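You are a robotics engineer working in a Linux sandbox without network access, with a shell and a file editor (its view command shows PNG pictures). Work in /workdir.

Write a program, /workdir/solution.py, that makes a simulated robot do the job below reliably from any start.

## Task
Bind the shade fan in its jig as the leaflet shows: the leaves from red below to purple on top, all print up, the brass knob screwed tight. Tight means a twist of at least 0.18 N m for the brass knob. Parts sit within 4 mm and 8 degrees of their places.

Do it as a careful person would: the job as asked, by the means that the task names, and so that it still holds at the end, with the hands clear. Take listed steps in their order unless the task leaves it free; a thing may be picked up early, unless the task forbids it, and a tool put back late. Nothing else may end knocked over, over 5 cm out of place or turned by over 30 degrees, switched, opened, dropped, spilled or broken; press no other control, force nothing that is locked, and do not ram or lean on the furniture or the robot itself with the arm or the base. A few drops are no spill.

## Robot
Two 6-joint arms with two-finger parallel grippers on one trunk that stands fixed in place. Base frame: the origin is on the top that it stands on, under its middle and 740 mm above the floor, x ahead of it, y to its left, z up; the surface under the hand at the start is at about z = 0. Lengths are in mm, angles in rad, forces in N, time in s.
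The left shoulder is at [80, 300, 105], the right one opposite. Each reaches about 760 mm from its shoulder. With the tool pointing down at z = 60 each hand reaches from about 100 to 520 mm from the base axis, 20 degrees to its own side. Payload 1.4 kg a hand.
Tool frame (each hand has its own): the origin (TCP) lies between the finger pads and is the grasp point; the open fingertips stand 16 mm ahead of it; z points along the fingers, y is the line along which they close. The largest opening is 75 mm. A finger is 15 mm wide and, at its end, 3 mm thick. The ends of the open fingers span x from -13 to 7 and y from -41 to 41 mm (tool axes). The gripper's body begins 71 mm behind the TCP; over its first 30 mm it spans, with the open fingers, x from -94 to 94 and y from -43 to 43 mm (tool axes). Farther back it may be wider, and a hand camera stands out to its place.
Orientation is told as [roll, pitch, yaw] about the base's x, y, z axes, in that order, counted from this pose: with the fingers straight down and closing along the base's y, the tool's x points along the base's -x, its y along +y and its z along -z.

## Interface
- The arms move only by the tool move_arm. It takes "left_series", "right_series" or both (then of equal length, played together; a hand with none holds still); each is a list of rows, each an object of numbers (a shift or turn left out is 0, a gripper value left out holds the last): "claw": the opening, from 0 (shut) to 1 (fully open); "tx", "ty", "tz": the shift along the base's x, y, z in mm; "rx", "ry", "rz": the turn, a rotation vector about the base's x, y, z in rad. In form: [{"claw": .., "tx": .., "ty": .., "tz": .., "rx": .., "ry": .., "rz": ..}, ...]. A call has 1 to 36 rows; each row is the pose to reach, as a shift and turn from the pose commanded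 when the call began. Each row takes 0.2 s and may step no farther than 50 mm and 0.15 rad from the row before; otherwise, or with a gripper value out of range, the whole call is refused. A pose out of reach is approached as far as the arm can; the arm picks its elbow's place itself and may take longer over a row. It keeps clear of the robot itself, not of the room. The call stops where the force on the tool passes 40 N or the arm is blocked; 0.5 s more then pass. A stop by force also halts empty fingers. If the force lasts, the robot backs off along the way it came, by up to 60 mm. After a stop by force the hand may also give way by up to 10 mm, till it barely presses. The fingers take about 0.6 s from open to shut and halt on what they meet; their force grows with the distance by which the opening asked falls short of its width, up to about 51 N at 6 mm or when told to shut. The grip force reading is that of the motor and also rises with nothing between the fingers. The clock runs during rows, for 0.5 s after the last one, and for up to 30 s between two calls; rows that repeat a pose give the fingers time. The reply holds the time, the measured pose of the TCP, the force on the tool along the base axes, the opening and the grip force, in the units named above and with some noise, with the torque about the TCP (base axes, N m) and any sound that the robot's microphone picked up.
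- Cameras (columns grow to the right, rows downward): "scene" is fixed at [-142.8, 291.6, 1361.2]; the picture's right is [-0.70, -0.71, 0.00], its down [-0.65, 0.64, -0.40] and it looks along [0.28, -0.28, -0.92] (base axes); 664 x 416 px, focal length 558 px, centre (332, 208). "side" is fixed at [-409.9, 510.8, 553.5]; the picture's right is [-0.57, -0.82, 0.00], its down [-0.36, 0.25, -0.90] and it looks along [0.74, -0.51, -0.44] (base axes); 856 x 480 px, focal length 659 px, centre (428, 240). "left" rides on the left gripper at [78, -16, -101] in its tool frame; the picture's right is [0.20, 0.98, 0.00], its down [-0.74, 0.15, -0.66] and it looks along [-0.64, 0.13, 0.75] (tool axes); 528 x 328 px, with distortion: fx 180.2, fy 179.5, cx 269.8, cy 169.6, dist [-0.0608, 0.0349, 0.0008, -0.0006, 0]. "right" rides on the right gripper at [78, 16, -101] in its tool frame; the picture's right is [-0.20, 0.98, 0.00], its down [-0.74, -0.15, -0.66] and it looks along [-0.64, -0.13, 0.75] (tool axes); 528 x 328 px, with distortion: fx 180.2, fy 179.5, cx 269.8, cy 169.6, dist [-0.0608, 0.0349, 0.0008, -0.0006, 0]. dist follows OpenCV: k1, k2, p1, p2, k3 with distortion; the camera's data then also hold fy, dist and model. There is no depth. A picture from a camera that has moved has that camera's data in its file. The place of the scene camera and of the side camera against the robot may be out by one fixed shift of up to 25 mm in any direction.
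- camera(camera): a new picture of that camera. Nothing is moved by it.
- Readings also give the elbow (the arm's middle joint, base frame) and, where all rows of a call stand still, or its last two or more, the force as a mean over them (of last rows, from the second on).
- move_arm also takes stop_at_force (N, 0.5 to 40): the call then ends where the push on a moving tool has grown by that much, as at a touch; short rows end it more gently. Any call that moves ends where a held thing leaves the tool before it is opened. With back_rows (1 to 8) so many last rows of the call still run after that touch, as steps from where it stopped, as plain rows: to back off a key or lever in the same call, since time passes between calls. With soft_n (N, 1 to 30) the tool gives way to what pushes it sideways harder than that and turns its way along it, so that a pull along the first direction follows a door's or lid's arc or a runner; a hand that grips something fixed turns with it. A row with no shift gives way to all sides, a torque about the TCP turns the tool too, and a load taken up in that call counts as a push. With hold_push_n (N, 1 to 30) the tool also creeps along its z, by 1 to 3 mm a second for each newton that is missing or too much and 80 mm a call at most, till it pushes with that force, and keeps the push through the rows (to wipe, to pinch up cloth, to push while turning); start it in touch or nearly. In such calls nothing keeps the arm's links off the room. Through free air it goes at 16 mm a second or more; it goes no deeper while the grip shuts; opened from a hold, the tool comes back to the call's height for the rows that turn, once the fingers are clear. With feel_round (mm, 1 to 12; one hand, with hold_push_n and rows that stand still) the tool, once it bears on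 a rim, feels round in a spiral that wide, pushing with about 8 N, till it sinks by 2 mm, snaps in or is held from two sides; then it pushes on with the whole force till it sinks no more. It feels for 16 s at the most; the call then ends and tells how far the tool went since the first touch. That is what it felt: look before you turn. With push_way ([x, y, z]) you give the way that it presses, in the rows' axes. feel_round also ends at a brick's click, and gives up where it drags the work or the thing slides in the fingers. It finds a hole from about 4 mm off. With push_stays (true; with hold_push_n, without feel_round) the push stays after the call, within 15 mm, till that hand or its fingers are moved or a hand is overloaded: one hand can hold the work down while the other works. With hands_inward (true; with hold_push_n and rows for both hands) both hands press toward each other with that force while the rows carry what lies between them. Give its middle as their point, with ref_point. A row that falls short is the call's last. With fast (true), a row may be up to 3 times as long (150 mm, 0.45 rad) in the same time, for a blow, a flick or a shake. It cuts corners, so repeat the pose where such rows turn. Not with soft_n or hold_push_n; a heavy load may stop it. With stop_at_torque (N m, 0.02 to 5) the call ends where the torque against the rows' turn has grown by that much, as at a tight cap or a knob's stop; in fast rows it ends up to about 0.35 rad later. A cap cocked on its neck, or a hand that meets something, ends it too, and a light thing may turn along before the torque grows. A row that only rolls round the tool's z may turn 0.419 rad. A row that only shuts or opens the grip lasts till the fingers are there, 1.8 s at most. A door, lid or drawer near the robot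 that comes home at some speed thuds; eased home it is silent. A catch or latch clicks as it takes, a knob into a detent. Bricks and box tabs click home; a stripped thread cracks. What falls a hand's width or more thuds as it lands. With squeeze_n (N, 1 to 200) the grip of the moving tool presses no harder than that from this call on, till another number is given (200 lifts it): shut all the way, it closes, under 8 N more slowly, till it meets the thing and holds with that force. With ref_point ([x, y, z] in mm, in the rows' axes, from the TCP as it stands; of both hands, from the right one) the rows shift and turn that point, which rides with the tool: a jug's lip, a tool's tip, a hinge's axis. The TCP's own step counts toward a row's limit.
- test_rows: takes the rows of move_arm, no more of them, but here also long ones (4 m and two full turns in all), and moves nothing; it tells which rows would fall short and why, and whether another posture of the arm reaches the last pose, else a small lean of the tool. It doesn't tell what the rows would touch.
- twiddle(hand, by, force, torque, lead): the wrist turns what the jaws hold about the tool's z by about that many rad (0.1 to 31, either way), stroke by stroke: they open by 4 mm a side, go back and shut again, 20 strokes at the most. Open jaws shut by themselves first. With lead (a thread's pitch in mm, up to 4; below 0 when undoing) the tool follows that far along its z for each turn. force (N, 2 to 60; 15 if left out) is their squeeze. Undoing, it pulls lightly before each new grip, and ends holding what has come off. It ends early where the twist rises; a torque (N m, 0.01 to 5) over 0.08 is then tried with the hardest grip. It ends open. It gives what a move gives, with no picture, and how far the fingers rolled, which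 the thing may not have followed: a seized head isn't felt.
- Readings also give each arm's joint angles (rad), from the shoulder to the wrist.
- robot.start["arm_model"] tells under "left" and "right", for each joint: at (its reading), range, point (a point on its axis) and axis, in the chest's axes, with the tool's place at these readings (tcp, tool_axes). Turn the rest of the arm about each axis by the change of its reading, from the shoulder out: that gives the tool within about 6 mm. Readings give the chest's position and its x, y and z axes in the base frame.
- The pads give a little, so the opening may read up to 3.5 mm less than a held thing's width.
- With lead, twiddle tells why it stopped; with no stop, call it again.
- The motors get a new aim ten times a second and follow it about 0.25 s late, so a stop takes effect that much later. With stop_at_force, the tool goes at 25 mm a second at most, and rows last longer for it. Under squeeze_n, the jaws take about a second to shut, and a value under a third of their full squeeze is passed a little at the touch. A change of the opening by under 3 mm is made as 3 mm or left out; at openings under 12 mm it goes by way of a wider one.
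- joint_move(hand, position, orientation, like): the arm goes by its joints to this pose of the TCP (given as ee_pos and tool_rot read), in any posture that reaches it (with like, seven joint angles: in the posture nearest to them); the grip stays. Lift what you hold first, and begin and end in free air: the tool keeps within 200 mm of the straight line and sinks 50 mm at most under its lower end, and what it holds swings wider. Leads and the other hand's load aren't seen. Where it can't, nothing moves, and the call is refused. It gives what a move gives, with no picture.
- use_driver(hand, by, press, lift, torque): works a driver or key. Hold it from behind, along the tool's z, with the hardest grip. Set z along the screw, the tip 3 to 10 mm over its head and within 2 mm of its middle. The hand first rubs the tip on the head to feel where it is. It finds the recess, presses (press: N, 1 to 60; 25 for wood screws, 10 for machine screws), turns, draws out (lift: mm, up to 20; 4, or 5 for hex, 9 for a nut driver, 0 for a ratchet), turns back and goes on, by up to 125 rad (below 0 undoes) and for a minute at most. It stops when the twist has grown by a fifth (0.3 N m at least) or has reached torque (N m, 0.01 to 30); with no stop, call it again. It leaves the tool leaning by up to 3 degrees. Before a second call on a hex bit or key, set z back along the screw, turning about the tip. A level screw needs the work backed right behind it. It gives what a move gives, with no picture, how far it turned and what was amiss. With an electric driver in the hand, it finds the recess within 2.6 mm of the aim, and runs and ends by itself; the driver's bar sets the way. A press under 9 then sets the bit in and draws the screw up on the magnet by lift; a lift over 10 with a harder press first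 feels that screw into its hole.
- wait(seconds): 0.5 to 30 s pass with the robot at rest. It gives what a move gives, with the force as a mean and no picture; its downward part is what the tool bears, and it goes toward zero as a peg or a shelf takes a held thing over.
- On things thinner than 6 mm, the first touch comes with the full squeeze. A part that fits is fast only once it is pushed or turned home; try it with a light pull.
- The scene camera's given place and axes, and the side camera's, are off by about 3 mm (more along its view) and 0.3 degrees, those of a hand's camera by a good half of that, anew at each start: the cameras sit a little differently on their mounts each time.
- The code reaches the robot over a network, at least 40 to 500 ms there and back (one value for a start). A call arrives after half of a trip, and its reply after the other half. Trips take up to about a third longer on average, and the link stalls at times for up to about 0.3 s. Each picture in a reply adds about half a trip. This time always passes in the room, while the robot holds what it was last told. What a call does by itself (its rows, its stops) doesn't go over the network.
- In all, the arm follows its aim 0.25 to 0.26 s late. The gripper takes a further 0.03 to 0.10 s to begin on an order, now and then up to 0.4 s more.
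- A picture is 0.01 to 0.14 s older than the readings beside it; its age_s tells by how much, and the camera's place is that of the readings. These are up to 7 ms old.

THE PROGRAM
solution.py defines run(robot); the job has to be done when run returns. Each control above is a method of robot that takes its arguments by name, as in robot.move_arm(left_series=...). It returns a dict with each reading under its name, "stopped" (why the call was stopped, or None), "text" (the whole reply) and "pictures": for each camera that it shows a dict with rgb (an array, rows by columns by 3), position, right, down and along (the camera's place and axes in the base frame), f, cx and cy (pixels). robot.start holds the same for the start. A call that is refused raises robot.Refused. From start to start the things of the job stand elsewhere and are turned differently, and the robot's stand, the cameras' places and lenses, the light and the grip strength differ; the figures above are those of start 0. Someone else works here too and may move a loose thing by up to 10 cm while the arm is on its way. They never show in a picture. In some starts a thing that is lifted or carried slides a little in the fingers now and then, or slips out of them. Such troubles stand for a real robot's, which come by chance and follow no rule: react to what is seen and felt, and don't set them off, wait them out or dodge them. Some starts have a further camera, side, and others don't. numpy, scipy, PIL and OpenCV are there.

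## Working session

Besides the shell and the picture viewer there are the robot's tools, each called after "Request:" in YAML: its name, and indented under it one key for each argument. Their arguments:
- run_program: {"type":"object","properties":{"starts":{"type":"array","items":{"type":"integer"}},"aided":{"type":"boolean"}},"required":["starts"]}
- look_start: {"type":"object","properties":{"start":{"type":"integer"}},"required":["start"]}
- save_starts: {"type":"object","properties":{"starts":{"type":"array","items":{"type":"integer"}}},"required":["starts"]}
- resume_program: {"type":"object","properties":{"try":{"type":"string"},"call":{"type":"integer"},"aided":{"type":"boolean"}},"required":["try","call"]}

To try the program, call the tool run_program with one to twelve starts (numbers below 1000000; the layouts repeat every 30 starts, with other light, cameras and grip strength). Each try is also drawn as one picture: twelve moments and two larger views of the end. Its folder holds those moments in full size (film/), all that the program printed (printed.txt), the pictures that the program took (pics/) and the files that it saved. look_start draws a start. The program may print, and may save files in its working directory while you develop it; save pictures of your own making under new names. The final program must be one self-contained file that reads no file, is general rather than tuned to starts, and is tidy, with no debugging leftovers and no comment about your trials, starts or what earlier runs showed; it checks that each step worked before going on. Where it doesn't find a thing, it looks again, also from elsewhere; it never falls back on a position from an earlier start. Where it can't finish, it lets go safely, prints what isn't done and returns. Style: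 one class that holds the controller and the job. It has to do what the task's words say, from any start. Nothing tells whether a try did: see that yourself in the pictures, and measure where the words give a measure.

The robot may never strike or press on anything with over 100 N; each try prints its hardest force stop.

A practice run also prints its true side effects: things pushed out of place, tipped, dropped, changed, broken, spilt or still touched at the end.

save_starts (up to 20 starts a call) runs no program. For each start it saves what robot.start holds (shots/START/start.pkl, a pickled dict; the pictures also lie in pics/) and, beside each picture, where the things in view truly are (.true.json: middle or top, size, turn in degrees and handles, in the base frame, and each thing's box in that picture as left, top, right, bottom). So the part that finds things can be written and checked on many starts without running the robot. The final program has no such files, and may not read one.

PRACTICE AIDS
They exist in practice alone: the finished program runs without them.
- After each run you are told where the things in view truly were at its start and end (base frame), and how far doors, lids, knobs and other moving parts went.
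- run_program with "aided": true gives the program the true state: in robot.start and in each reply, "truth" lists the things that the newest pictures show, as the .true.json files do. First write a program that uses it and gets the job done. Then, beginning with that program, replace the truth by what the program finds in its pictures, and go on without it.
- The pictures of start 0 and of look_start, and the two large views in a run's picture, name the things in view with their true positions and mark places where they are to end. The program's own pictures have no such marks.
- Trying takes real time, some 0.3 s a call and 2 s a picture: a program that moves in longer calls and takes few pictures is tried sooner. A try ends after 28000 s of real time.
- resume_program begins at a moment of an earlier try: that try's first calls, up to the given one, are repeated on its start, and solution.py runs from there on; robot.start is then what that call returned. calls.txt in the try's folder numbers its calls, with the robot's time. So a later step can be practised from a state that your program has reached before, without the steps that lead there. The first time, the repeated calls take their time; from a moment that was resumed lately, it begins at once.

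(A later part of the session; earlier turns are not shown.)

```bash
cd /workdir; cat src/d_job.py
```

```text
# ---------------------------------------------------------------- ways to hold the things

TIPS = np.array([(7, 0, 16), (-5, 0, 16)], float)


def hand_points(opening):
    """Points on the outside of the hand; all but the fingertips carry a margin."""
    back = [(-14, 9), (-24, -2), (-34, -13), (-45, -22), (-58, -30), (-72, -38), (-97, -44)]
    finger = [(x, y, 16) for x in (7, 1, -5) for y in (0, 4)] + [(x, y, z) for x, z in back for y in (0, 9)]
    finger += [(9, 8, 0), (9, 14, -20), (9, 20, -40), (-20, 16, -30), (-40, 20, -50)]
    body = [(x, y, z) for x, z in ((-97, -60), (-97, -100), (0, -62), (45, -62), (100, -80), (105, -130)) for y in (0, 43)]
    half = np.r_[np.array(finger, float) + (0, opening / 2, 0), body]
    return np.r_[half, half * (1, -1, 1)]


def grip_at(point, yaw, tilt, depth):
    R = turn(UP * np.radians(yaw)) @ turn([0, -np.radians(tilt), 0]) @ DOWN
    return pose(R, np.array(point) - depth * R[:, 2])


def grips_of(name):
    """The ways to hold a thing, each with its cost: poses of the tool in the thing's frame."""
    if name == 'knob':
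        return [(2 * tilt, grip_at((0, 0, 6), yaw, tilt, 10)) for yaw in range(0, 360, 15) for tilt in (0, 10, 20)]
    if name == 'back cover':
        return [(abs(tilt) + .3 * abs(yaw - 180), grip_at(HOLE + UP * 29, yaw, tilt, 8))
                for yaw in range(0, 360, 15) for tilt in range(-10, 41, 10)]
    return [(abs(tilt) + cost, grip_at((x, 0, 2), yaw, tilt, 9))
            for x, yaw, cost in ((-20, 0, 0), (2, 180, 12), (20, 0, 30), (-25, 180, 30), (30, 180, 30))
            for tilt in range(-10, 36, 5)]


def suits_jig(name, grip):
    """Whether fingers that hold the thing like this stay clear of the jig's pins."""
    x = apply(grip, TIPS.mean(0))[0]
    return name in ('knob', 'back cover') or (-34 < x < -5 if grip[0, 0] < 0 else -16 < x < 22)


def width_of(name):
    return {'knob': 2 * KNOB_RADIUS, 'back cover': 6}.get(name, WIDTH)


# ---------------------------------------------------------------- the job

HANDS = ('left', 'right')
STICTION = np.array([6, 11, -10, 7, 7, 8]) * 1e-3
CRUISE = 135
AREA = np.array([(-20, -720), (520, 720)])
MAP = np.array([(-80, -800), (760, 800)])
ROUGH = (.05, .05, .08, 10, 10, 7), (18, 6, 2, 2)
NEAR = (.025, .025, .03, 5, 5, 3), (10, 4, 2, 2)
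STEADY = (.004, .004, .008, 1.5, 1.5, .7), (5, 2, 2)
NUDGES = [(0, 0), (0, 0), (1.6, 0), (-1.6, 0), (0, 1.6), (0, -1.6), (3, 0), (-3, 0)]
TWIST = .36


class FanBinder:
    def __init__(self, robot):
        self.robot, self.now = robot, robot.start
        chest = np.array(robot.start['chest position'])
        self.arms = {hand: make_arm(robot.start['arm_model'][hand], chest) for hand in HANDS}
        self.aims = {hand: self.joints(hand) for hand in HANDS}
        self.mounts = {hand: inv(self.tool(hand)) @ make_view(robot.start['pictures'][hand]).pose for hand in HANDS}
        self.hand = HANDS[0]
        self.parked = set()
        self.places = {}
        self.scene_shift = np.eye(4)
        self.bare = self.clutter = None
        self.layers = 0
        self.post = HOLE + UP * (SEAT + POST)
        self.load = self.held = None
        self.tried = []
        self.bias = np.eye(4)

    # ------------------------------------------------------------ moving

    @property
    def arm(self):
        return self.arms[self.hand]

    def joints(self, hand):
        return np.array(self.now[hand + '_joint angles'])[JOINTS]

    def tool(self, hand):
        R = Rotation.from_euler('xyz', self.now[hand + '_tool_rot']).as_matrix()
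        return pose(R @ DOWN, self.now[hand + '_ee_pos'])

    def opening(self):
        return self.now[self.hand + '_grip_width']

    def series(self, route, opening=None):
        start, rows = forward(self.arm, self.aims[self.hand]), []
        for q in route:
            T = forward(self.arm, q)
            values = np.r_[T[:3, 3] - start[:3, 3], rotation_vector(T @ inv(start))]
            rows.append(dict(zip(('tx', 'ty', 'tz', 'rx', 'ry', 'rz'), values.tolist())))
            if opening is not None:
                rows[-1]['claw'] = opening / 75
        return {self.hand + '_series': rows}

    def play(self, route, opening=None, **options):
        """Takes the working hand through these joint angles, one row for each."""
        self.parked.discard(self.hand)
        for first in range(0, len(route), 36):
            part = route[first:first + 36]
            self.now = self.robot.move_arm(**self.series(part, opening), **options)
            self.aims[self.hand] = part[-1].copy()
            if self.now['stopped'] or 'out of reach' in self.now['text']:
                self.aims[self.hand] = self.joints(self.hand)
                raise RuntimeError('the arm stopped: %s' % (self.now['stopped'] or 'out of reach'))

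    def move(self, marks, pace=25, settle=False, **options):
        """Moves through these joint angles; to settle, it ends with a dying shake that frees the sticking joints."""
        route, before = [], self.aims[self.hand]
        for q in marks:
            for count in range(1, 200):
                part = [before + (q - before) * i / count for i in range(count + 1)]
                poses = [forward(self.arm, p) for p in part]
                if all(norm(A[:3, 3] - B[:3, 3]) < pace and norm(rotation_vector(A @ inv(B))) < .14
                       for A, B in zip(poses, poses[1:])):
                    break
            route, before = route + part[1:], q
        if settle:
            route += [before + STICTION * size for size in (2.6, -2.4, 2.1, -1.9, 1.7, -1.4, 1.2, -1, 0)]
        self.play(route, **options)
        if settle:
            off = self.joints(self.hand) - self.aims[self.hand]
            self.aims[self.hand] += off - .6 * np.clip(off, -.006, .006)

    def go(self, *poses, **options):
        self.move([lean_to_reach(self.arm, T) for T in poses], **options)

    def grip(self, opening, **options):
        self.play([self.aims[self.hand]] * 2, opening, **options)

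    def dipped(self, q, depth, point=(0, 0, 0)):
        """The joint angles at which a point that rides with the tool has sunk this far by the shoulder alone."""
        T, points, axes = chain(self.arm, q)
        return q + np.eye(6)[1] * depth / -np.cross(axes[1], apply(T, point) - points[1])[2]

    def poise(self, T, height, point=(0, 0, 0), **options):
        """Settles where a dip by this height leads to the pose."""
        self.move([self.dipped(lean_to_reach(self.arm, T), -height, point)], pace=12, settle=True, **options)

    def dip(self, depth, point=(0, 0, 0)):
        """Sinks by the shoulder alone, so that the other joints stay where they have settled."""
        q = self.aims[self.hand].copy()
        q[1] = self.joints(self.hand)[1] + STICTION[1]
        self.move([self.dipped(q, depth, point)], pace=3)

    def aloft(self, T):
        """Joint angles above this pose at which the hand and its load pass over the work and round the trunk."""
        load = apply(inv(self.held), body_of(self.load)) if self.load else TIPS
        T = shift(z=max(0, CRUISE - T[2, 3])) @ T
        for _ in range(8):
            q = lean_to_reach(self.arm, T)
            points = apply(forward(self.arm, q), load)
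            low, near = 86 - points[:, 2].min(), 65 - norm(points[:, :2], axis=1).min()
            if max(low, near) < 1:
                break
            T = shift(*unit(T[:2, 3]) * max(near, 0), max(low, 0)) @ T
        return q

    def way(self, start, end):
        """Joint angles from above one pose to above another, as straight as the arm's own base allows."""
        ends = [self.aloft(start), self.aloft(end)]
        a, b = (forward(self.arm, q)[:3, 3] - np.r_[self.arm.base, 0] for q in ends)
        angles = np.arctan2([a[1], b[1]], [a[0], b[0]])
        least = min(norm(a[:2]), norm(b[:2]), 240)
        count = int(max(norm(b - a) / 42, abs(ends[1] - ends[0]).sum() / .25)) + 1
        marks = []
        for part in np.arange(1, count) / count:
            point, angle = a + part * (b - a), angles[0] + part * (angles[1] - angles[0])
            point[:2] = self.arm.base + max(norm(point[:2]), least) * np.array([np.cos(angle), np.sin(angle)])
            marks.append(self.aloft(pose(forward(self.arm, ends[0] + part * (ends[1] - ends[0]))[:3, :3], point)))
        return [ends[0]] + marks + [ends[1]]

    def rise(self):
        T = forward(self.arm, self.aims[self.hand])
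        marks = [lean_to_reach(self.arm, shift(z=z) @ T) for z in (12, 28, 50) if T[2, 3] + z < CRUISE - 10]
        self.move(marks + [self.aloft(T)])

    def travel(self, T, **options):
        if forward(self.arm, self.aims[self.hand])[2, 3] < CRUISE - 30:
            self.rise()
        self.move(self.way(forward(self.arm, self.aims[self.hand]), T), pace=46, **options)

    def passes(self, *poses):
        """Asks the robot whether the hand can visit these poses, each from above, without meeting the robot itself."""
        route, before = [], forward(self.arm, self.aims[self.hand])
        for T in poses:
            marks = self.way(before, T)
            route += marks[:-1:len(marks) // 6 + 1] + [marks[-1], lean_to_reach(self.arm, T)]
            before = T
        return not self.robot.test_rows(**self.series(route)).get(self.hand + ' hand would fall short')

    def park(self):
        """Swings the working hand out to its own side, clear of the work and of the scene camera's view."""
        side = 1 if self.hand == 'left' else -1
        if self.hand not in self.parked:
            self.travel(level(*(self.arm.base + (-30, side * 260)), CRUISE, side * 1.7) @ pose(DOWN))
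            self.parked.add(self.hand)

    def use(self, hand):
        self.hand = HANDS[1 - HANDS.index(hand)]
        self.park()
        self.hand = hand

    # ------------------------------------------------------------ looking

    def look(self):
        view = make_view(self.robot.camera(camera=self.hand)['pictures'][self.hand])
        view.tool = view.pose @ inv(self.mounts[self.hand])
        cover_gripper(view, view.tool, self.opening())
        return view

    def overview(self):
        view = make_view(self.robot.camera(camera='scene')['pictures']['scene'])
        view.pose = self.scene_shift @ view.pose
        cover(view, corners_of((-42, -42, 0), (42, 42, 95)))
        for hand in HANDS:
            cover_arm(view, self.arms[hand], self.joints(hand))
        return view

    def spot(self, view, name):
        """Where the scene camera may show a thing; the less striking ones are sought apart from the known ones."""
        view = SimpleNamespace(**{**vars(view), 'free': view.free.copy()})
        for other, T in self.places.items():
            if other != name and name not in PLATES[1:-1]:
                cover(view, apply(T, body_of(other)), 1)
        return candidates(view, name, *AREA, 14)

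    def explore(self):
        """Maps the table with the scene camera, and sets that camera right by the jig."""
        for self.hand in HANDS:
            self.park()
        view = self.overview()
        for name in PLATES[1:-1] + ['jig', 'front cover', 'back cover', 'knob']:
            score, T = self.spot(view, name)[0]
            if score > .4:
                self.places[name] = T
        rough = self.places.get('jig')
        self.locate('jig')
        if rough is not None and norm(self.places['jig'][:2, 3] - rough[:2, 3]) < 40:
            self.scene_shift = shift(*(self.places['jig'] - rough)[:2, 3])
            self.places = {name: T if name == 'jig' else self.scene_shift @ T for name, T in self.places.items()}
            view.pose = self.scene_shift @ view.pose
        busy, seen = occupied(view, *MAP)
        self.bare, strange = seen & ~busy, np.uint8(busy)
        for name, T in self.places.items():
            outline = apply(T, body_of(name) + 14 * np.sign(body_of(name)))[:, :2]
            cv2.fillConvexPoly(strange, cv2.convexHull(np.int32((outline - MAP[0]) / CELL)[:, ::-1].copy()), 0)
        self.clutter = 1.4 * CELL * (cv2.distanceTransform(strange, cv2.DIST_L2, 3) - 1).clip(0)

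    def hover(self, point):
        """Brings a hand's camera over this point, if any can get there."""
        options = []
        for hand, arm in self.arms.items():
            out = point[:2] - arm.base
            radius = min(norm(out), 135 + .6 * norm(out))
            for roll in np.arange(-3, 4) * .6 if norm(out) < 620 else []:
                T = level(*(arm.base + radius * unit(out)), CRUISE, np.arctan2(out[1], out[0]) + roll) @ pose(DOWN)
                T = T @ shift(x=-10)
                options.append((radius / 10 + 4 * abs(roll) + self.crowding(T, 75) + 5 * (hand != self.hand), hand, T))
        for _, hand, T in sorted(options, key=lambda option: option[0])[:8]:
            self.use(hand)
            if self.passes(T):
                self.travel(T, opening=75)
                return True
        return False

    def guesses(self, name):
        """Places to look for a thing: where it was, where the scene camera hints at it, then everywhere."""
        if name in self.places:
            yield self.places[name]
        self.park()
        yield from (T for score, T in self.spot(self.overview(), name) if score > .2)
        middle = self.places['jig'][:2, 3] if 'jig' in self.places else (250, 0)
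        spots = [(x, y) for x in (110, 260, 410) for y in range(-630, 631, 180) if abs(abs(y) - 300) > 100 or x > 150]
        yield from (shift(*spot) for spot in sorted(spots, key=lambda spot: norm(np.subtract(spot, middle))))

    def locate(self, name):
        """Finds a thing with a hand's camera, looking from right above it."""
        for guess in self.guesses(name):
            for _ in range(3):
                if not self.hover(guess[:3, 3]):
                    break
                T = recognise(self.look(), name, shape_of(name, self.layers), guess)
                if T is None:
                    break
                if norm((T - guess)[:2, 3]) < 50:
                    self.places[name] = T
                    return
                guess = T
        raise LookupError('the %s is nowhere to be seen' % name)

    def refind(self, view, name, doubt):
        """Brings the place of a thing up to date from this picture."""
        found = fit(view, name, shape_of(name, self.layers), self.places[name], *doubt)
        if found.share < .5:
            raise RuntimeError('the %s is not where it was' % name)
        self.places[name] = found.pose
        return found.pose

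    def find_load(self, view):
        """Finds how the hand holds its load now, and marks what the load hides."""
        if abs(self.opening() - width_of(self.load) + 1) > 2.6:
            raise RuntimeError('the %s is not in the fingers' % self.load)
        shape, best = seen_from(self.held, shape_of(self.load)), None
        spread = (.03, .05, .05, 2, 2.5, 2.5) if self.load == 'back cover' else (.03, .05, .025, 4, 2.5, 3)
        pivot = shift(z=9)
        for pitch, slide in [(0, 0)] + [(p, s) for p in (0, .15, -.15, .3, -.3, .5, -.5) for s in (0, 12, -12)][1:]:
< truncated lines 315-426 >
...5)):
                    T = level(x, y, 0, yaw)
                    cells = np.round((apply(T, spine)[:, :2] - MAP[0]) / CELL).astype(int)
                    gap = room[cells[:, 0], cells[:, 1]].min()
                    if gap > 32:
                        places.append((norm(T[:2, 3] - jig[:2, 3]) / 20 + 3 * max(0, 52 - gap), T))
        if origin[2, 2] > .997 and origin[2, 3] < 21 and norm((origin - jig)[:2, 3]) > 90:
            places.append((-20, origin))
        onward = [(cost + self.placing(name, hand, grip), hand, grip) for hand in HANDS
                  for cost, grip in grips_of(name) if abs(grip[2, 0]) < (.1 if name in ('knob', 'back cover') else .3)]
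        onward = [option for option in onward if option[0] < np.inf]
        ranked = []
        for cost, T in sorted(places, key=lambda place: place[0]):
            if len(ranked) > 8 and cost > ranked[8][0] - 10:
                break
            cost += self.hindrance(name, self.hand, T @ self.held)
            if cost < np.inf:
                cost += min([300] + [more + self.strain(hand, T @ grip) for more, hand, grip in onward])
                ranked = sorted(ranked + [(cost, T)], key=lambda place: place[0])
        return [T for _, T in ranked[:12]]

    # ------------------------------------------------------------ taking and leaving

    def overhang(self, grip):
        """How far the fingertips stand out below a thing that is held like this."""
        return max(0, -apply(grip, TIPS)[:, 2].min())

    def take(self, name, grip):
        self.tried.append((self.hand, self.places[name] @ grip))
        opening = max(34, width_of(name) + 18)
        self.travel(self.places[name] @ grip, opening=75)
        T = self.refind(self.look(), name, ROUGH)
        self.go(shift(z=35) @ T @ grip, opening=opening)
        T = self.refind(self.look(), name, NEAR)
        on_table = T[2, 3] < 8 and name != 'back cover'
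        self.poise(shift(z=self.overhang(grip) * on_table) @ T @ grip, 7)
        self.dip(10 if on_table else 7)
        held = inv(T) @ self.tool(self.hand)
        held[:3, 3] -= held[:3, 1] * (held[:3, 1] @ (held[:3, 3] - grip[:3, 3]))
        self.grip(0, squeeze_n=35)
        if abs(self.opening() - width_of(name) + 1) > 2.6:
            raise RuntimeError('the fingers missed the %s' % name)
        self.load, self.held = name, held
        self.rise()
        self.find_load(self.look())

    def let_go(self):
        self.grip(max(34, width_of(self.load) + 18))
        self.load = self.held = None
        self.rise()

    def put_down(self):
        """Leaves the load where it can be taken anew."""
        for T in self.resting_places():
            on_table = T[2, 3] < 8
            if self.passes(T @ self.held):
                self.travel(T @ self.held)
                self.find_load(self.look())
                self.go(shift(z=25) @ T @ self.held)
                self.go(shift(z=self.overhang(self.held) * on_table - 2) @ T @ self.held, pace=5)
                self.places[self.load] = T
                return self.let_go()
        raise LookupError('there is no room to put the %s down' % self.load)

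    # ------------------------------------------------------------ working in the jig

    def survey(self, name, grip):
        """With the empty hand: finds the post, and the jig as it shows from where this thing will go on."""
        seat = shift(z=8) @ self.goal(name, self.hand, grip) @ grip
        self.travel(self.places['jig'] @ seat, opening=75)
        self.refind(self.look(), 'jig', ROUGH)
        if self.layers:
            aside = shift(*(self.post - apply(seat, (30, 0, 12)))[:2], 8) @ seat
            if self.strain(self.hand, self.places['jig'] @ aside) < 45:
                self.go(self.places['jig'] @ aside)
            view = self.look()
            jig = self.refind(view, 'jig', NEAR)
            tip = fit(view, 'post', lambda eye: post_shape(self.layers, eye), jig @ pose(t=self.post),
                      (.005, .005, .001, 1, 1, .1), (3, 2, 2))
            if tip.share > .5:
                self.post[:2] += .8 * (apply(inv(jig), tip.pose[:3, 3]) - self.post)[:2]
        self.go(self.places['jig'] @ seat)
        self.refind(self.look(), 'jig', NEAR)

    def approach(self):
        """Brings the load over the jig."""
        goal = self.goal(self.load, self.hand, self.held)
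        self.travel(self.places['jig'] @ goal @ self.held)
        self.find_load(self.look())
        self.go(self.places['jig'] @ shift(z=14) @ goal @ self.held)
        self.watch()
        return goal

    def check_reach(self):
        if self.placing(self.load, self.hand, self.held) == np.inf:
            raise RuntimeError('the %s has shifted too far in the fingers' % self.load)

    def seat_cover(self):
        """Lowers the back cover between the jig's pins."""
        self.approach()
        marks = np.array([(-64, 0, 0), (60, 0, 0)])
        for height in (72, 42):
            for _ in range(6):
                self.check_reach()
                self.go(self.places['jig'] @ shift(z=height) @ self.held, pace=12, settle=True)
                if abs(apply(self.watch(), marks) - marks)[:, :2].max() < 1.4:
                    break
        self.go(self.places['jig'] @ shift(z=SEAT - 3) @ self.held, pace=6)

    def align(self, goal, hole):
        """Settles with the load's hole where a dip brings it onto the post; gives its height above the post."""
        target = apply(goal, hole)
        for attempt in range(10):
            self.check_reach()
            point = apply(inv(self.held), hole)
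            self.poise(self.places['jig'] @ goal @ self.held, 5, point)
            seen = self.watch()
            off, q = apply(seen, hole) - target, self.joints(self.hand)
            before, after = (apply(inv(self.places['jig']) @ forward(self.arm, p), point)
                             for p in (q, self.dipped(q, off[2] + .5, point)))
            miss = norm((off + after - before)[:2])
            swing = abs(apply(seen, (PINS[0][0], 0, 0))[1]) if self.load != 'knob' else 0
            if miss < .6 + .06 * attempt and swing < 1.6 + .06 * attempt and 1.5 < off[2] < 9:
                break
        return off[2]

    def thread(self):
        """Brings the load's hole onto the post, and tries again a little to the side where it stays on the tip."""
        hole, sunk, push = (np.zeros(3), 1, 5) if self.load == 'knob' else (HOLE, 3, 7)
        goal = self.approach()
        for nudge in NUDGES:
            height = self.align(shift(*nudge) @ goal, hole)
            self.dip(height + push, apply(inv(self.held), hole))
            if apply(self.watch(), hole)[2] < self.post[2] - sunk:
                return goal
            self.go(shift(z=push + 5) @ forward(self.arm, self.aims[self.hand]), pace=6)
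            self.watch()
        raise RuntimeError('the %s does not go onto the post' % self.load)

    def lay_plate(self):
        """Threads a leaf or the front cover and lowers it onto the stack."""
        goal = self.thread()
        low = SEAT + THICK * self.layers + self.overhang(self.held) + 1 - self.post[2]
        if low < -10:
            start = self.joints(self.hand)
            q = lean_to_reach(self.arm, self.places['jig'] @ shift(z=low) @ goal @ self.held)
            self.move([q + np.clip(3 * (q - start), -abs(STICTION), abs(STICTION))], pace=5)

    def check_plate(self, name, above):
        """Makes sure that this plate lies flat in its place on the stack."""
        place = shift(z=SEAT + THICK * self.layers)
        for height in (12, 40):
            self.go(self.places['jig'] @ shift(z=height) @ above, opening=75)
            view = self.look()
            self.layers += 1
            try:
                jig = self.refind(view, 'jig', NEAR)
            finally:
                self.layers -= 1
            found = fit(view, name, shape_of(name), jig @ place, (.04, .03, .02, 2.5, 2, 2.5), (8, 3, 2, 2))
            self.places[name] = found.pose
            off = apply(inv(jig) @ found.pose, body_of(name)) - apply(place, body_of(name))
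            if is_good(view, name, found) and abs(off).max() < 3.5:
                return
        raise RuntimeError('the %s does not lie right' % name)

    def stroke(self, ends, yaws, z, grip):
        """Joint angles that turn the knob through these yaws; ends: how the jig shows from the first and the last."""
        return [lean_to_reach(self.arm, blend(*ends, part) @ self.on_post(z, yaw) @ grip)
                for part, yaw in zip(np.linspace(0, 1, len(yaws)), yaws)]

    def start_knob(self):
        """Sets the knob on the post and gives it its first turn."""
        tips = apply(self.held, TIPS)[:, 2].min()
        self.bias = shift(0, np.clip(apply(inv(self.held), (0, 0, 6))[1], -3.5, 3.5), np.clip(tips, -3, 3))
        self.thread()
        jig, yaws = self.places['jig'], self.sweep(self.hand, self.held)
        self.move(self.stroke((jig, jig), yaws, self.post[2] - 4.5, self.held))
        view = self.look()
        knob = self.find_load(view)
        off = apply(inv(self.refind(view, 'jig', ROUGH)), knob[:3, 3]) - self.post
        if norm(off[:2]) > 3 or off[2] > -.5:
            raise RuntimeError('the knob has not caught the thread')
        self.grip(50)
        self.places['knob'], self.load, self.held = knob, None, None

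    def knob_height(self, view, doubt):
        """How far the knob stands above the front cover."""
        jig = self.refind(view, 'jig', doubt)
        found = fit(view, 'knob', knob_shape, jig @ self.on_post(62, 0), (.01, .01, .001, 1, 1, 3), (6, 2, 2))
        self.places['knob'] = found.pose
        x, y, z = apply(inv(jig), found.pose[:3, 3])
        if not is_good(view, 'knob', found) or norm((x, y) - self.post[:2]) > 3:
            raise RuntimeError('the knob is not on the post')
        return z - SEAT - THICK * self.layers

    def twist(self):
        return self.now[self.hand + '_moment'][2]

    def tighten(self, route):
        """Turns on in small steps till the twist is reached; tells whether it was."""
        place = 0
        while place < len(route) - 1:
            place = min(place + (.8 if self.twist() < TWIST - .17 else .3), len(route) - 1)
            q = np.array([np.interp(place, range(len(route)), angles) for angles in np.transpose(route)])
            twists = []
            while len(twists) < 3 and (not twists or twists[0] > TWIST - .04):
                self.play([q])
                twists.append(self.twist())
            if np.mean(twists) > TWIST:
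                self.play([np.array([np.interp(place - .4, range(len(route)), angles) for angles in np.transpose(route)])])
                return True
        return False

    def screw_knob(self):
        """Turns the knob down with a light grip that slips at the end, then tight with a firm one."""
        grip = pose(DOWN) @ inv(self.bias) @ shift(z=-16)
        yaws, tips, turned = self.sweep(self.hand, grip), 63, 0
        ends = [self.places['jig']] * 2
        while turned < 90:
            self.move(self.stroke(ends, yaws, tips + 12, grip)[::-1], opening=50)
            self.places['jig'] = ends[0]
            gap = self.knob_height(self.look(), ROUGH if turned == 0 else NEAR)
            ends[0] = self.places['jig']
            route = self.stroke(ends, yaws, tips, grip)
            firm = gap < 1.4 or turned > 48
            self.move(route[:1], pace=8, settle=True, opening=40)
            self.grip(0, squeeze_n=200 if firm else 12)
            turned += yaws[0] - yaws[-1]
            if abs(self.opening() - 2 * KNOB_RADIUS + 1) > 2.6:
                tips += 2 if self.opening() > 2 * KNOB_RADIUS else -2
                self.grip(50)
                self.move(self.stroke(ends, yaws, tips + 12, grip))
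                continue
            if firm and self.tighten(route):
                self.grip(50)
                self.go(shift(z=14) @ forward(self.arm, self.aims[self.hand]))
                if self.knob_height(self.look(), ROUGH) > 2:
                    raise RuntimeError('the knob jams above the cover')
                return self.rise()
            if not firm:
                self.move(route[1:])
            self.grip(50)
            self.places['jig'] = ends[1]
            ends[1] = self.refind(self.look(), 'jig', ROUGH)
        raise LookupError('the knob does not get tight')

    # ------------------------------------------------------------ the whole job

    def fit_in(self, name):
        """One go at a thing; tells whether it is in, or has only been put down within better reach."""
        self.locate(name)
        if name == 'knob' and norm(apply(inv(self.places['jig']), self.places[name][:3, 3]) - self.post + 5 * UP) < 9:
            self.use(max(HANDS, key=lambda hand: len(self.sweep(hand, grip_at((0, 0, 0), 0, 0, 16)))))
            self.screw_knob()
            return True
        grip, direct = self.plan(name)
        if direct:
            self.survey(name, grip)
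        self.take(name, grip)
        if not direct or self.placing(name, self.hand, self.held) == np.inf:
            self.put_down()
            return False
        if name == 'knob':
            self.start_knob()
            self.screw_knob()
            return True
        above = self.goal(name, self.hand, grip) @ grip
        self.seat_cover() if name == 'back cover' else self.lay_plate()
        self.places[name] = self.places['jig'] @ shift(z=SEAT + THICK * self.layers)
        self.let_go()
        self.check_plate(name, above)
        del self.places[name]
        self.layers += 1
        return True

    def recover(self):
        """Gets the hand empty and up in the air."""
        self.grip(None)
        if self.load and self.opening() < 2.5:
            self.places[self.load] = level(*self.tool(self.hand)[:2, 3], 0, 0)
            self.load = self.held = None
        if self.load:
            self.rise()
            self.put_down()
        else:
            self.grip(min(75, max(34, self.opening() + 14)))
            self.rise()

    def add(self, name):
        self.tried, trouble = [], None
        for _ in range(12):
            try:
                if trouble:
                    self.recover()
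                    self.locate('jig')
                trouble = None
                if self.fit_in(name):
                    return
            except (RuntimeError, self.robot.Refused) as error:
                trouble = error
        raise LookupError(trouble or 'the %s cannot be brought to the jig' % name)

    def run(self):
        try:
            self.explore()
            for name in PLATES + ['knob']:
                self.add(name)
            self.park()
        except (LookupError, RuntimeError, self.robot.Refused) as error:
            print('Not done: %s (%s).' % (', '.join((PLATES + ['knob'])[self.layers:]), error))
            self.recover()
```

```bash
cd /workdir; sed -n 308,432p src/d_job.py
```

```text
        """Finds how the hand holds its load now, and marks what the load hides."""
        if abs(self.opening() - width_of(self.load) + 1) > 2.6:
            raise RuntimeError('the %s is not in the fingers' % self.load)
        shape, best = seen_from(self.held, shape_of(self.load)), None
        spread = (.03, .05, .05, 2, 2.5, 2.5) if self.load == 'back cover' else (.03, .05, .025, 4, 2.5, 3)
        pivot = shift(z=9)
        for pitch, slide in [(0, 0)] + [(p, s) for p in (0, .15, -.15, .3, -.3, .5, -.5) for s in (0, 12, -12)][1:]:
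            guess = view.tool @ pivot @ pose(turn([0, pitch, 0]), (slide, 0, 0)) @ inv(pivot)
            found = fit(view, self.load, shape, guess, spread, (14, 5, 2, 2))
            if best is None or found.score > best.score:
                best = found
            if best.share > .68:
                break
        if best.share < .45:
            raise RuntimeError('the %s lies askew in the fingers' % self.load)
        T = best.pose @ inv(self.held)
        self.held = inv(T) @ view.tool
        cover(view, apply(T, body_of(self.load)))
        return T

    def watch(self):
        """The load's pose in the jig's frame."""
        view = self.look()
        T = self.find_load(view)
        return inv(self.refind(view, 'jig', STEADY)) @ T

    # ------------------------------------------------------------ planning

    def crowding(self, T, opening):
        """The cost of a pose of the hand near the trunk or an arm's base."""
        points = apply(T, hand_points(opening))
        gaps = [norm(points[:, :2] - centre, axis=1).min() for centre in [(0, 0)] + [arm.base for arm in self.arms.values()]]
        return 2 * max(0, 90 - min(gaps))

    def strain(self, hand, T, opening=50):
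        room = slack(self.arms[hand], inverse(self.arms[hand], T))
        return 3 / room + self.crowding(T, opening) if room > .07 else np.inf

    def heights(self, points, but):
        """How high things stand under these points; what is unknown is taken to rise steeply from its outline."""
        cells = np.clip(np.round((points[:, :2] - MAP[0]) / CELL), 0, np.array(self.clutter.shape) - 1).astype(int)
        tops = self.clutter[cells[:, 0], cells[:, 1]]
        for name, T in self.places.items():
            x, y, _ = apply(inv(level(*T[:3, 3], yaw_of(T))), points).T
            for x0, y0, length, width, top in blocks_of(name, self.layers) if name != but else []:
                tops = np.maximum(tops, (T[2, 3] + top) * ((abs(x - x0) < length + 3) & (abs(y - y0) < width + 3)))
        return tops

    def hindrance(self, name, hand, T):
        """The cost of taking or leaving a thing with the tool at this pose."""
        cost = self.strain(hand, T)
        if cost < np.inf:
            points = apply(T, hand_points(width_of(name) + 18))
            cost += 4 * np.maximum(self.heights(points, name) - points[:, 2].clip(0), 0).max()
        return cost

    def on_post(self, z, yaw):
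        return level(self.post[0], self.post[1], z, yaw)

    def sweep(self, hand, grip):
        """The yaws in the jig, in clockwise order, through which this hand can turn the knob in one stroke."""
        yaws, best, run = -np.arange(0, 4 * np.pi, .14), [], []
        for yaw in yaws:
            T = self.places['jig'] @ self.on_post(SEAT + POST, yaw) @ grip
            run = run + [yaw] if self.strain(hand, T) < 45 else []
            best = max(best, run, key=len)
        return best[max(0, len(best) - 21) // 2:][:21]

    def goal(self, name, hand, grip):
        """Where a thing is in the jig's frame as it meets the tip of the post, or None if it can't get there."""
        if name == 'knob':
            yaws = self.sweep(hand, grip)
            return self.on_post(self.post[2], yaws[0]) if len(yaws) > 4 else None
        if name == 'back cover':
            return shift(z=self.post[2])
        return self.on_post(self.post[2], np.arctan2(-self.post[1], PINS[0][0] - self.post[0])) @ pose(t=-HOLE)

    def placing(self, name, hand, grip):
        """The cost of bringing a thing, held like this, into the jig."""
        if name == 'knob':
            count = len(self.sweep(hand, grip))
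            return 3 * (21 - count) if count > 4 else np.inf
        if not suits_jig(name, grip):
            return np.inf
        return max(self.strain(hand, self.places['jig'] @ shift(z=z) @ grip) for z in (SEAT + THICK * self.layers, 73))

    def plan(self, name):
        """Chooses a hand and a grip, and tells whether they serve all the way into the jig."""
        options, costs = [], {}
        for hand in HANDS:
            for cost, grip in grips_of(name):
                T = self.places[name] @ grip
                cost += self.hindrance(name, hand, T) + 5 * (hand != self.hand)
                cost += sum(25 for other, U in self.tried if other == hand and norm((T - U)[:3] * (60, 60, 60, 1)) < 20)
                if cost < np.inf:
                    key = hand, round(grip[2, 0], 2) if name == 'knob' else len(options)
                    if key not in costs:
                        costs[key] = self.placing(name, hand, grip)
                    options += [(cost + costs[key], hand, grip, True), (cost + 200, hand, grip, False)]
        for cost, hand, grip, direct in sorted(options, key=lambda option: option[0])[:40]:
            if cost < np.inf:
                self.use(hand)
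                poses = [self.places[name] @ grip]
                if direct:
                    poses.append(self.places['jig'] @ self.goal(name, hand, grip) @ grip)
                if self.passes(*poses):
                    return grip, direct
        raise LookupError('the %s is out of reach' % name)

    def resting_places(self):
        """Places to put the load down, best first: where it came from, then bare spots of the table."""
        name, origin, jig = self.load, self.places[self.load], self.places['jig']
        busy, seen = occupied(self.overview(), *MAP)
        room = cv2.distanceTransform(np.uint8(self.bare & ~(busy & seen)), cv2.DIST_L2, 3) * CELL
        spine = [(x, 0, 0) for x in ((0,) if name == 'knob' else np.linspace(-62, 62, 7))]
        places = []
        for x in range(100, 440, 20):
            for y in range(-640, 641, 20):
                for yaw in np.radians(np.arange(0, 360, 15)):
                    T = level(x, y, 0, yaw)
                    cells = np.round((apply(T, spine)[:, :2] - MAP[0]) / CELL).astype(int)
                    gap = room[cells[:, 0], cells[:, 1]].min()
                    if gap > 32:
                        places.append((norm(T[:2, 3] - jig[:2, 3]) / 20 + 3 * max(0, 52 - gap), T))
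        if origin[2, 2] > .997 and origin[2, 3] < 21 and norm((origin - jig)[:2, 3]) > 90:
```

```bash
cd /workdir; cat src/a_geo.py src/b_vis.py
```

```text
from types import SimpleNamespace

import cv2
import numpy as np
from numpy.linalg import inv, norm
from scipy.spatial.transform import Rotation

UP = np.array([0., 0., 1.])
DOWN = np.diag([-1., 1., -1.])


# ---------------------------------------------------------------- poses (4 x 4, mm)

def unit(v):
    return v / np.maximum(norm(v, axis=-1, keepdims=True), 1e-9)


def turn(vector):
    return Rotation.from_rotvec(vector).as_matrix()


def rotation_vector(R):
    return Rotation.from_matrix(R[:3, :3]).as_rotvec()


def pose(R=np.eye(3), t=(0, 0, 0)):
    T = np.eye(4)
    T[:3, :3], T[:3, 3] = R, t
    return T


def shift(x=0, y=0, z=0):
    return pose(t=(x, y, z))


def level(x, y, z, yaw):
    return pose(turn(UP * yaw), (x, y, z))


def yaw_of(T):
    return np.arctan2(T[1, 0], T[0, 0])


def apply(T, points):
    return np.asarray(points, float) @ T[:3, :3].T + T[:3, 3]


def blend(A, B, part):
    R = turn(part * rotation_vector(B @ inv(A))) @ A[:3, :3]
    return pose(R, A[:3, 3] + part * (B[:3, 3] - A[:3, 3]))


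# ---------------------------------------------------------------- arm kinematics

JOINTS = [0, 1, 3, 4, 5, 6]


def make_arm(model, chest):
    """The measures of one arm, worked out from the robot's own model of it."""
    arm = SimpleNamespace(
        at=np.array(model['at'])[JOINTS], range=np.array(model['range'])[JOINTS],
        points=np.array(model['point'])[JOINTS] + chest, axes=unit(np.array(model['axis'])[JOINTS]),
        tool=pose(turn(rotation_vector(np.array(model['tool_axes']).T)), np.array(model['tcp']) + chest))
    tool, points, axes = chain(arm, np.array([0, 0, 1, 1, 1, 0]) * np.pi / 2)
    arm.sign = np.sign([axes[0, 2], axes[4, 0], axes[5, 2]])
    arm.base = points[0, :2]
    arm.shoulder = np.array([points[1, 0] - points[0, 0], points[1, 2]])
    arm.upper = points[2, 2] - points[1, 2]
    arm.fore = (points[3] - points[2])[[0, 2]]
    arm.drop = points[3, 2] - points[4, 2]
    arm.wrist = apply(inv(tool), [points[5, 0], points[5, 1], points[4, 2]])
    return arm


def chain(arm, q):
    """The tool's pose at these joint angles, and a point and the direction of each joint's axis."""
    T, points, axes = np.eye(4), [], []
    for point, axis, R in zip(arm.points, arm.axes, turn(arm.axes * (q - arm.at)[:, None])):
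        points.append(apply(T, point))
        axes.append(T[:3, :3] @ axis)
        T = T @ pose(R, point - R @ point)
    return T @ arm.tool, np.array(points), np.array(axes)


def forward(arm, q):
    return chain(arm, q)[0]


def inverse(arm, T):
    """Joint angles for a pose of the tool, whatever their limits."""
    wrist = apply(T, arm.wrist)
    out = wrist[:2] - arm.base
    heading = np.arctan2(out[1], out[0])
    c, s = unit(out)
    M = np.array([[c, s, 0], [-s, c, 0], [0, 0, 1]]) @ T[:3, :3] @ DOWN
    pitch, side, roll = np.arctan2(M[0, 2], M[2, 2]), -np.arcsin(M[1, 2]), np.arctan2(M[1, 0], M[1, 1])
    r = norm(out) + arm.drop * np.sin(pitch) - arm.shoulder[0]
    z = wrist[2] + arm.drop * np.cos(pitch) - arm.shoulder[1]
    fore = norm(arm.fore)
    cosine = np.clip((r * r + z * z - arm.upper ** 2 - fore ** 2) / (2 * arm.upper * fore), -1, 1)
    bend = np.arccos(cosine)
    lift = np.arctan2(r, z) - np.arctan2(fore * np.sin(bend), arm.upper + fore * cosine)
    elbow = bend + np.pi / 2 - np.arctan2(*arm.fore)
    return np.array([arm.sign[0] * heading, lift, elbow, pitch + np.pi - lift - elbow,
                     np.pi / 2 + arm.sign[1] * side, arm.sign[2] * roll])


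def slack(arm, q):
    """How far the nearest joint is from an end of its range, or the elbow from being straight."""
    straight = np.pi / 2 - np.arctan2(*arm.fore)
    return min((q - arm.range[:, 0]).min(), (arm.range[:, 1] - q).min(), q[2] - straight - .3)


def lean_to_reach(arm, T):
    """Joint angles for this pose, with the fingers leaning outward as far as the wrist needs it."""
    out = unit(T[:2, 3] - arm.base)
    for lean in np.arange(0, .9, .03):
        q = inverse(arm, pose(turn(lean * np.array([out[1], -out[0], 0])) @ T[:3, :3], T[:3, 3]))
        if q[3] < arm.range[3, 1] - .05 and slack(arm, np.r_[q[:5], 0]) > .04:
            break
    return np.clip(q, arm.range[:, 0] + .04, arm.range[:, 1] - .04)


# ---------------------------------------------------------------- pictures

def make_view(picture):
    """A picture with its camera; free marks the pixels that nothing known covers."""
    u, _, vt = np.linalg.svd(np.array([picture['right'], picture['down'], picture['along']], float))
    image = np.asarray(picture['rgb'], np.float32)
    free = np.zeros(image.shape[:2], np.uint8)
    free[3:-3, 3:-3] = 1
    pixels = image[:2 * len(image) // 3:4, ::4].reshape(-1, 3)
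    top = pixels.max(1)
    grey = pixels[(np.ptp(pixels, axis=1) < .25 * top) & (top > 90) & (top < 250)]
    return SimpleNamespace(
        image=image, free=free, pose=pose((u @ vt).T, picture['position']),
        focal=np.array([picture['f'], picture.get('fy', picture['f'])]),
        centre=np.array([picture['cx'], picture['cy']]) - .5, lens=np.array(picture.get('dist', [0] * 5), float),
        grey=np.median(grey, 0) if len(grey) > 50 else np.full(3, 170, np.float32))


def project(view, points):
    Q = (points - view.pose[:3, 3]) @ view.pose[:3, :3]
    z = np.maximum(Q[..., 2], 1e-3)
    x, y = Q[..., 0] / z, Q[..., 1] / z
    r = x * x + y * y
    k1, k2, p1, p2 = view.lens[:4]
    g = 1 + r * (k1 + r * k2)
    uv = np.stack([x * g + 2 * p1 * x * y + p2 * (r + 2 * x * x), y * g + p1 * (r + 2 * y * y) + 2 * p2 * x * y], -1)
    return np.clip(uv * view.focal + view.centre, -2e4, 2e4)


def sample(view, uv):
    uv = uv.astype(np.float32)
    found = cv2.remap(view.image, uv[..., 0], uv[..., 1], cv2.INTER_CUBIC, borderMode=cv2.BORDER_REPLICATE)
    return np.clip(found, 1, 255)


def sees(view, uv):
    rows, columns = view.free.shape
    return view.free[np.clip(uv[..., 1] + .5, 0, rows - 1).astype(int),
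                     np.clip(uv[..., 0] + .5, 0, columns - 1).astype(int)] > 0


def cover(view, corners, margin=2):
    """Marks as covered what lies behind the convex body with these corners."""
    corners = np.asarray(corners, float)
    parts = np.linspace(0, .5, 5)[:, None, None, None]
    uv = project(view, (corners[:, None] * parts + corners * (1 - parts)).reshape(-1, 3))
    hull = cv2.convexHull(np.round(uv).astype(np.int32))
    cv2.fillConvexPoly(view.free, hull, 0)
    cv2.polylines(view.free, [hull], True, 0, 2 * margin)


def corners_of(low, high):
    return np.array([(x, y, z) for x in (low[0], high[0]) for y in (low[1], high[1]) for z in (low[2], high[2])], float)


FINGER = np.array([(7, 0, 16), (-5, 0, 16), (7, 3, 16), (-5, 3, 16), (7, 0, -62), (5, 25, -60), (-45, 0, -27),
                   (-90, 0, -52)], float)
PALM = corners_of((-90, -75, -75), (2, 75, -58))


def cover_gripper(view, tool, opening):
    for side in (1, -1):
        cover(view, apply(tool, (FINGER + (0, opening / 2, 0)) * (1, side, 1)))
    cover(view, apply(tool, PALM))


def cover_arm(view, arm, q):
    tool, points, _ = chain(arm, q)
    joints = [np.r_[arm.base, 0], points[1], points[2], points[3], apply(tool, arm.wrist)]
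    for a, b in zip(joints, joints[1:]):
        cover(view, np.r_[corners_of(a - 32, a + 32), corners_of(b - 32, b + 32)])
    cover(view, apply(tool, np.r_[corners_of((-95, -45, -130), (100, 45, -60)), corners_of((-5, -41, 0), (7, 41, 16))]))


# ---------------------------------------------------------------- shapes of the things
# A shape is an array of edge points: place (3), direction (3) and kind. An outline has the thing on its left.

STEP, OUTLINE, PRINTED = range(3)
LENGTH, WIDTH, THICK = 160, 42, 4
HOLE = np.array([-64.4, 0, 0])
POST = 45
SEAT = 22
PINS = [(60, 25.8, 64.5), (60, -25.8, 64.5), (-49.8, 25.8, 34), (-49.8, -25.8, 34), (84.8, 0, 34), (-84.8, 0, 34)]
KNOB_RADIUS, KNOB_HEIGHT = 14, 13
PLATES = ['back cover', 'red', 'orange', 'yellow', 'green', 'teal', 'blue', 'purple', 'front cover']
TOPS = {'knob': KNOB_HEIGHT, 'jig': 12}


def line(a, b, step=3, kind=STEP, margin=1.5):
    a, b = np.array(a, float), np.array(b, float)
    length = norm(b - a)
    parts = np.linspace(margin, length - margin, max(2, int(length / step)))[:, None] / length
    return np.c_[a + (b - a) * parts, np.tile(np.r_[unit(b - a), kind], (len(parts), 1))]


def ring(centre, radius, count, kind=STEP):
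    a = np.arange(count) * 2 * np.pi / count
    return np.c_[centre + radius * np.c_[np.cos(a), np.sin(a), 0 * a], -np.sin(a), np.cos(a), 0 * a, kind + 0 * a]


def rectangle(x0, x1, y, heights, step=3, kind=STEP):
    """Edges of a rectangle, each at its own height; None leaves one out."""
    c = [(x1, -y), (x1, y), (x0, y), (x0, -y)]
    return [line(c[i] + (z,), c[(i + 1) % 4] + (z,), step, kind) for i, z in enumerate(heights) if z is not None]


def facing(x, y, eye):
    """How far the eye stands out beyond each side of a block, as a slope."""
    return np.array([eye[0] - x, eye[1] - y, -eye[0] - x, -eye[1] - y]) / max(eye[2], 1)


def rod(x, y, radius, z0, z1, eye, step=2.5):
    way = eye[:2] - (x, y)
    if norm(way) < 3 * radius:
        return []
    angles = np.arctan2(way[1], way[0]) + np.array([1, -1]) * np.arccos(radius / norm(way))
    sides = [(x + radius * np.cos(a), y + radius * np.sin(a)) for a in angles]
    return [line(s + (z0,), s + (z1,), step, margin=.5) for s in sides]


def unhidden(edges, low, high, eye):
    """The edge points whose line to the eye passes clear of a block."""
    edges = np.concatenate(edges)
    way = eye - edges[:, :3] + 1e-6
    a, b = (np.array(low) - edges[:, :3]) / way, (np.array(high) - edges[:, :3]) / way
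    return edges[np.maximum(np.minimum(a, b).max(1), 0) >= np.maximum(a, b).min(1)]


def plate_shape(name, eye):
    heights = np.where(facing(LENGTH / 2, WIDTH / 2, eye) > 0, 0, THICK)
    edges = rectangle(-LENGTH / 2, LENGTH / 2, WIDTH / 2, heights, kind=OUTLINE)
    edges += edges[::2]
    if name == 'back cover':
        edges += rod(HOLE[0], 0, 2.8, THICK + 1, POST - 2, eye, 2) + [ring(HOLE + UP * POST, 1.9, 10)]
    else:
        edges += [ring(HOLE + UP * THICK, 3.6, 20)]
    if 'cover' not in name:
        edges += rectangle(-48.8, -26.2, 18.3, [THICK] * 4)
        edges += rectangle(-22, 77, 16.3, [None, THICK, None, THICK], 4, PRINTED)
    return np.concatenate(edges)


def jig_shape(layers, eye):
    slopes = facing(107.6, 42.5, eye)
    edges = rectangle(-107.6, 107.6, 42.5, [11.8 if s < .05 or s > .2 else None for s in slopes], kind=OUTLINE)
    edges += rectangle(-107.6, 107.6, 42.5, [.5 if s > .05 else None for s in slopes])
    for x, y, top in PINS:
        edges += [ring((x, y, top), 2, 10)] + rod(x, y, 3.9, 14, top - 4, eye)
    if not layers:
        return np.concatenate(edges + rectangle(-77.4, 77.4, 12.5, [SEAT] * 4))
    return unhidden(edges, (-82, -23, SEAT), (82, 23, SEAT + THICK * layers + 1), eye)


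def post_shape(layers, eye):
    return np.concatenate([ring((0, 0, 0), 2, 14)] + rod(0, 0, 2.8, THICK * layers + 1 - POST, -2, eye, 1.5))


def knob_shape(eye):
    foot = ring((0, 0, 0), KNOB_RADIUS, 32)
    foot = foot[foot[:, :2] @ eye[:2] > KNOB_RADIUS * (KNOB_RADIUS + .25 * eye[2])]
    return np.concatenate([ring((0, 0, KNOB_HEIGHT), KNOB_RADIUS, 40), foot]
                          + rod(0, 0, KNOB_RADIUS, 1, KNOB_HEIGHT - 1, eye, 2))


def shape_of(name, layers=0):
    if name == 'jig':
        return lambda eye: jig_shape(layers, eye)
    return knob_shape if name == 'knob' else lambda eye: plate_shape(name, eye)


def seen_from(frame, shape):
    """The same shape, told in another frame."""
    def moved(eye):
        edges = shape(apply(frame, eye))
        return np.c_[apply(inv(frame), edges[:, :3]), edges[:, 3:6] @ frame[:3, :3], edges[:, 6]]
    return moved


def blocks_of(name, layers=0):
    """The thing as upright blocks, its main body first: middle, half length, half width and height."""
    if name == 'knob':
        return [(0, 0, KNOB_RADIUS, KNOB_RADIUS, KNOB_HEIGHT)]
    if name == 'jig':
        return ([(0, 0, 107.6, 42.5, TOPS['jig']), (0, 0, LENGTH / 2, WIDTH / 2, SEAT + THICK * layers)]
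                + [(x, y, 4, 4, top) for x, y, top in PINS + [(HOLE[0], 0, SEAT + POST)]])
    return [(0, 0, LENGTH / 2, WIDTH / 2, THICK)] + [(HOLE[0], 0, 3, 3, POST)] * (name == 'back cover')


def body_of(name):
    _, _, x, y, top = blocks_of(name)[0]
    return corners_of((-x, -y, 0), (x, y, top))


# ---------------------------------------------------------------- fitting a shape to a picture

HUES = dict(red=-1, orange=28, yellow=50, green=140, teal=180, blue=223, purple=271, jig=33, knob=43)


def tint(view, colours, name):
    """How much of a thing's own colour these colours have, in light or shade."""
    r, g, b = np.moveaxis((colours + 12) / view.grey, -1, 0)
    light = (r + g + b) / 3
    chroma = (r - (g + b) / 2 + .866j * (g - b)) / (1.5 * light)
    if name not in HUES:
        return np.log(light) * (.6 if name == 'back cover' else -.4) - 1.5 * abs(chroma)
    chroma = chroma * np.exp(-1j * np.radians(HUES[name]))
    return chroma.real - 1.5 * abs(chroma.imag)


def edge_offers(view, name, edges, T, reach):
    """For each edge point: its pixel, its normal, and the offsets and weights of what may be its edge along that."""
    points = apply(T, edges[:, :3])
    uv = project(view, points)
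    along = unit(project(view, points + .1 * edges[:, 3:6] @ T[:3, :3].T) - uv)
    normal = np.c_[-along[:, 1], along[:, 0]]
    offsets = np.arange(-reach - 2.5, reach + 2.51, .5)
    grid = uv[:, None] + normal[:, None] * offsets[:, None]
    profile = sum(sample(view, grid + along[:, None] * k) for k in (-1, 0, 1)) / 3

    def at(values, pixels):
        return values[:, 4 + int(2 * pixels):len(offsets) - 4 + int(2 * pixels)]

    light, own = profile.mean(2), tint(view, profile, name)
    step = norm(at(profile, .5) - at(profile, -.5), axis=2)
    strength = np.minimum(step, .6 * norm(at(profile, 2) - at(profile, -2), axis=2))
    printed = edges[:, 6] == PRINTED
    step[printed] = (at(light, 1.5) + at(light, -1.5) - 2 * at(light, 0))[printed]
    strength[printed] = 2.5 * np.maximum(np.minimum(at(light, 1.5), at(light, -1.5)) - at(light, 0), 0)[printed]
    weight = strength ** 2 / (strength ** 2 + (5 + .04 * at(light, 0)) ** 2)
    outline = edges[:, 6] == OUTLINE
    weight[outline] *= np.clip(.3 + 10 * (at(own, -1.5) - at(own, 1.5)), .1, 1)[outline]
    before, here, after = step[:, :-2], step[:, 1:-1], step[:, 2:]
    weight = weight[:, 1:-1] * ((here > before) & (here >= after) & sees(view, grid[:, 5:-5]))
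    exact = offsets[5:-5] + .25 * (before - after) / np.minimum(before - 2 * here + after, -1e-6)
    best = np.argsort(-weight, axis=1)[:, :2 + reach // 2]
    return uv, normal, np.take_along_axis(exact, best, 1).clip(-99, 99), np.take_along_axis(weight, best, 1)


def likeliest(J, offsets, weights, sure, back, reach):
    """Searches all small changes of pose for the one that brings most edge points onto an edge."""
    chance = np.random.default_rng(0)
    places = np.arange(-reach - 1, reach + 1.01, .5)
    changes = chance.normal(size=(1500, 6)) / np.sqrt(np.diag(sure)) - back
    changes[:300] = .3 * chance.normal(size=(300, 6)) / np.sqrt(np.diag(sure))
    for blur in np.geomspace(max(1, reach / 5), .7, 6):
        worth = (weights[..., None] * np.exp(-.5 * ((places - offsets[..., None]) / blur) ** 2)).max(1)
        cells = np.clip(2 * (changes @ J.T - places[0]) + .5, 0, len(places) - 1).astype(int)
        value = worth[np.arange(len(J)), cells].sum(1) - ((changes + back) ** 2 @ np.diag(sure))
        best = changes[np.argsort(-value)[:40]]
        steps = np.linalg.cholesky(inv(3 * J.T @ J / len(J) / blur ** 2 + 4 * sure))
        changes = np.r_[best, np.repeat(best, 12, 0) + chance.normal(size=(480, 6)) @ steps.T]
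    return best[0]


def fit(view, name, shape, guess, spread, reaches=(12, 5, 2, 2)):
    """The pose at which a shape's edges lie on the picture's. spread: how far off the guess may be, in its axes."""
    T, axes, sure = guess, guess[:3, :3], np.diag(1 / np.array(spread, float) ** 2)
    for reach in reaches:
        edges = shape(apply(inv(T), view.pose[:3, 3]))
        edges = edges[sees(view, project(view, apply(T, edges[:, :3])))]
        if len(edges) < 12:
            return SimpleNamespace(pose=guess, score=0, share=0)
        uv, normal, offsets, weights = edge_offers(view, name, edges, T, reach)
        points, rows = apply(T, edges[:, :3]), np.arange(len(edges))
        slope = np.stack([((project(view, points + .1 * e) - uv) * normal).sum(1) * 10 for e in np.eye(3)], 1)
        J = np.c_[np.cross(points - T[:3, 3], slope) @ axes, slope @ axes]
        back = np.r_[rotation_vector(inv(guess) @ T), apply(inv(guess), T[:3, 3])]
        change = likeliest(J, offsets, weights, sure, back, reach) if reach > 2 else np.zeros(6)
        for scale in (1.2, .9, .7, .7):
            misses = offsets - (J @ change)[:, None]
            trusts = weights / (1 + (misses / scale) ** 2) ** 2
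            best = trusts.argmax(1)
            trust = 1.5 * trusts[rows, best]
            H = J.T @ (J * trust[:, None]) + sure
            change = np.linalg.solve(H, J.T @ (trust * offsets[rows, best]) - sure @ back)
        T = pose(turn(axes @ change[:3]) @ T[:3, :3], T[:3, 3] + axes @ change[3:])
    hits = weights[rows, best] * np.exp(-.5 * (misses[rows, best] / .7) ** 2)
    return SimpleNamespace(pose=T, score=hits.sum(), share=hits.mean(), cov=inv(H), uv=uv, hits=hits,
                           edges=edges, miss=misses[rows, best], J=J)
```

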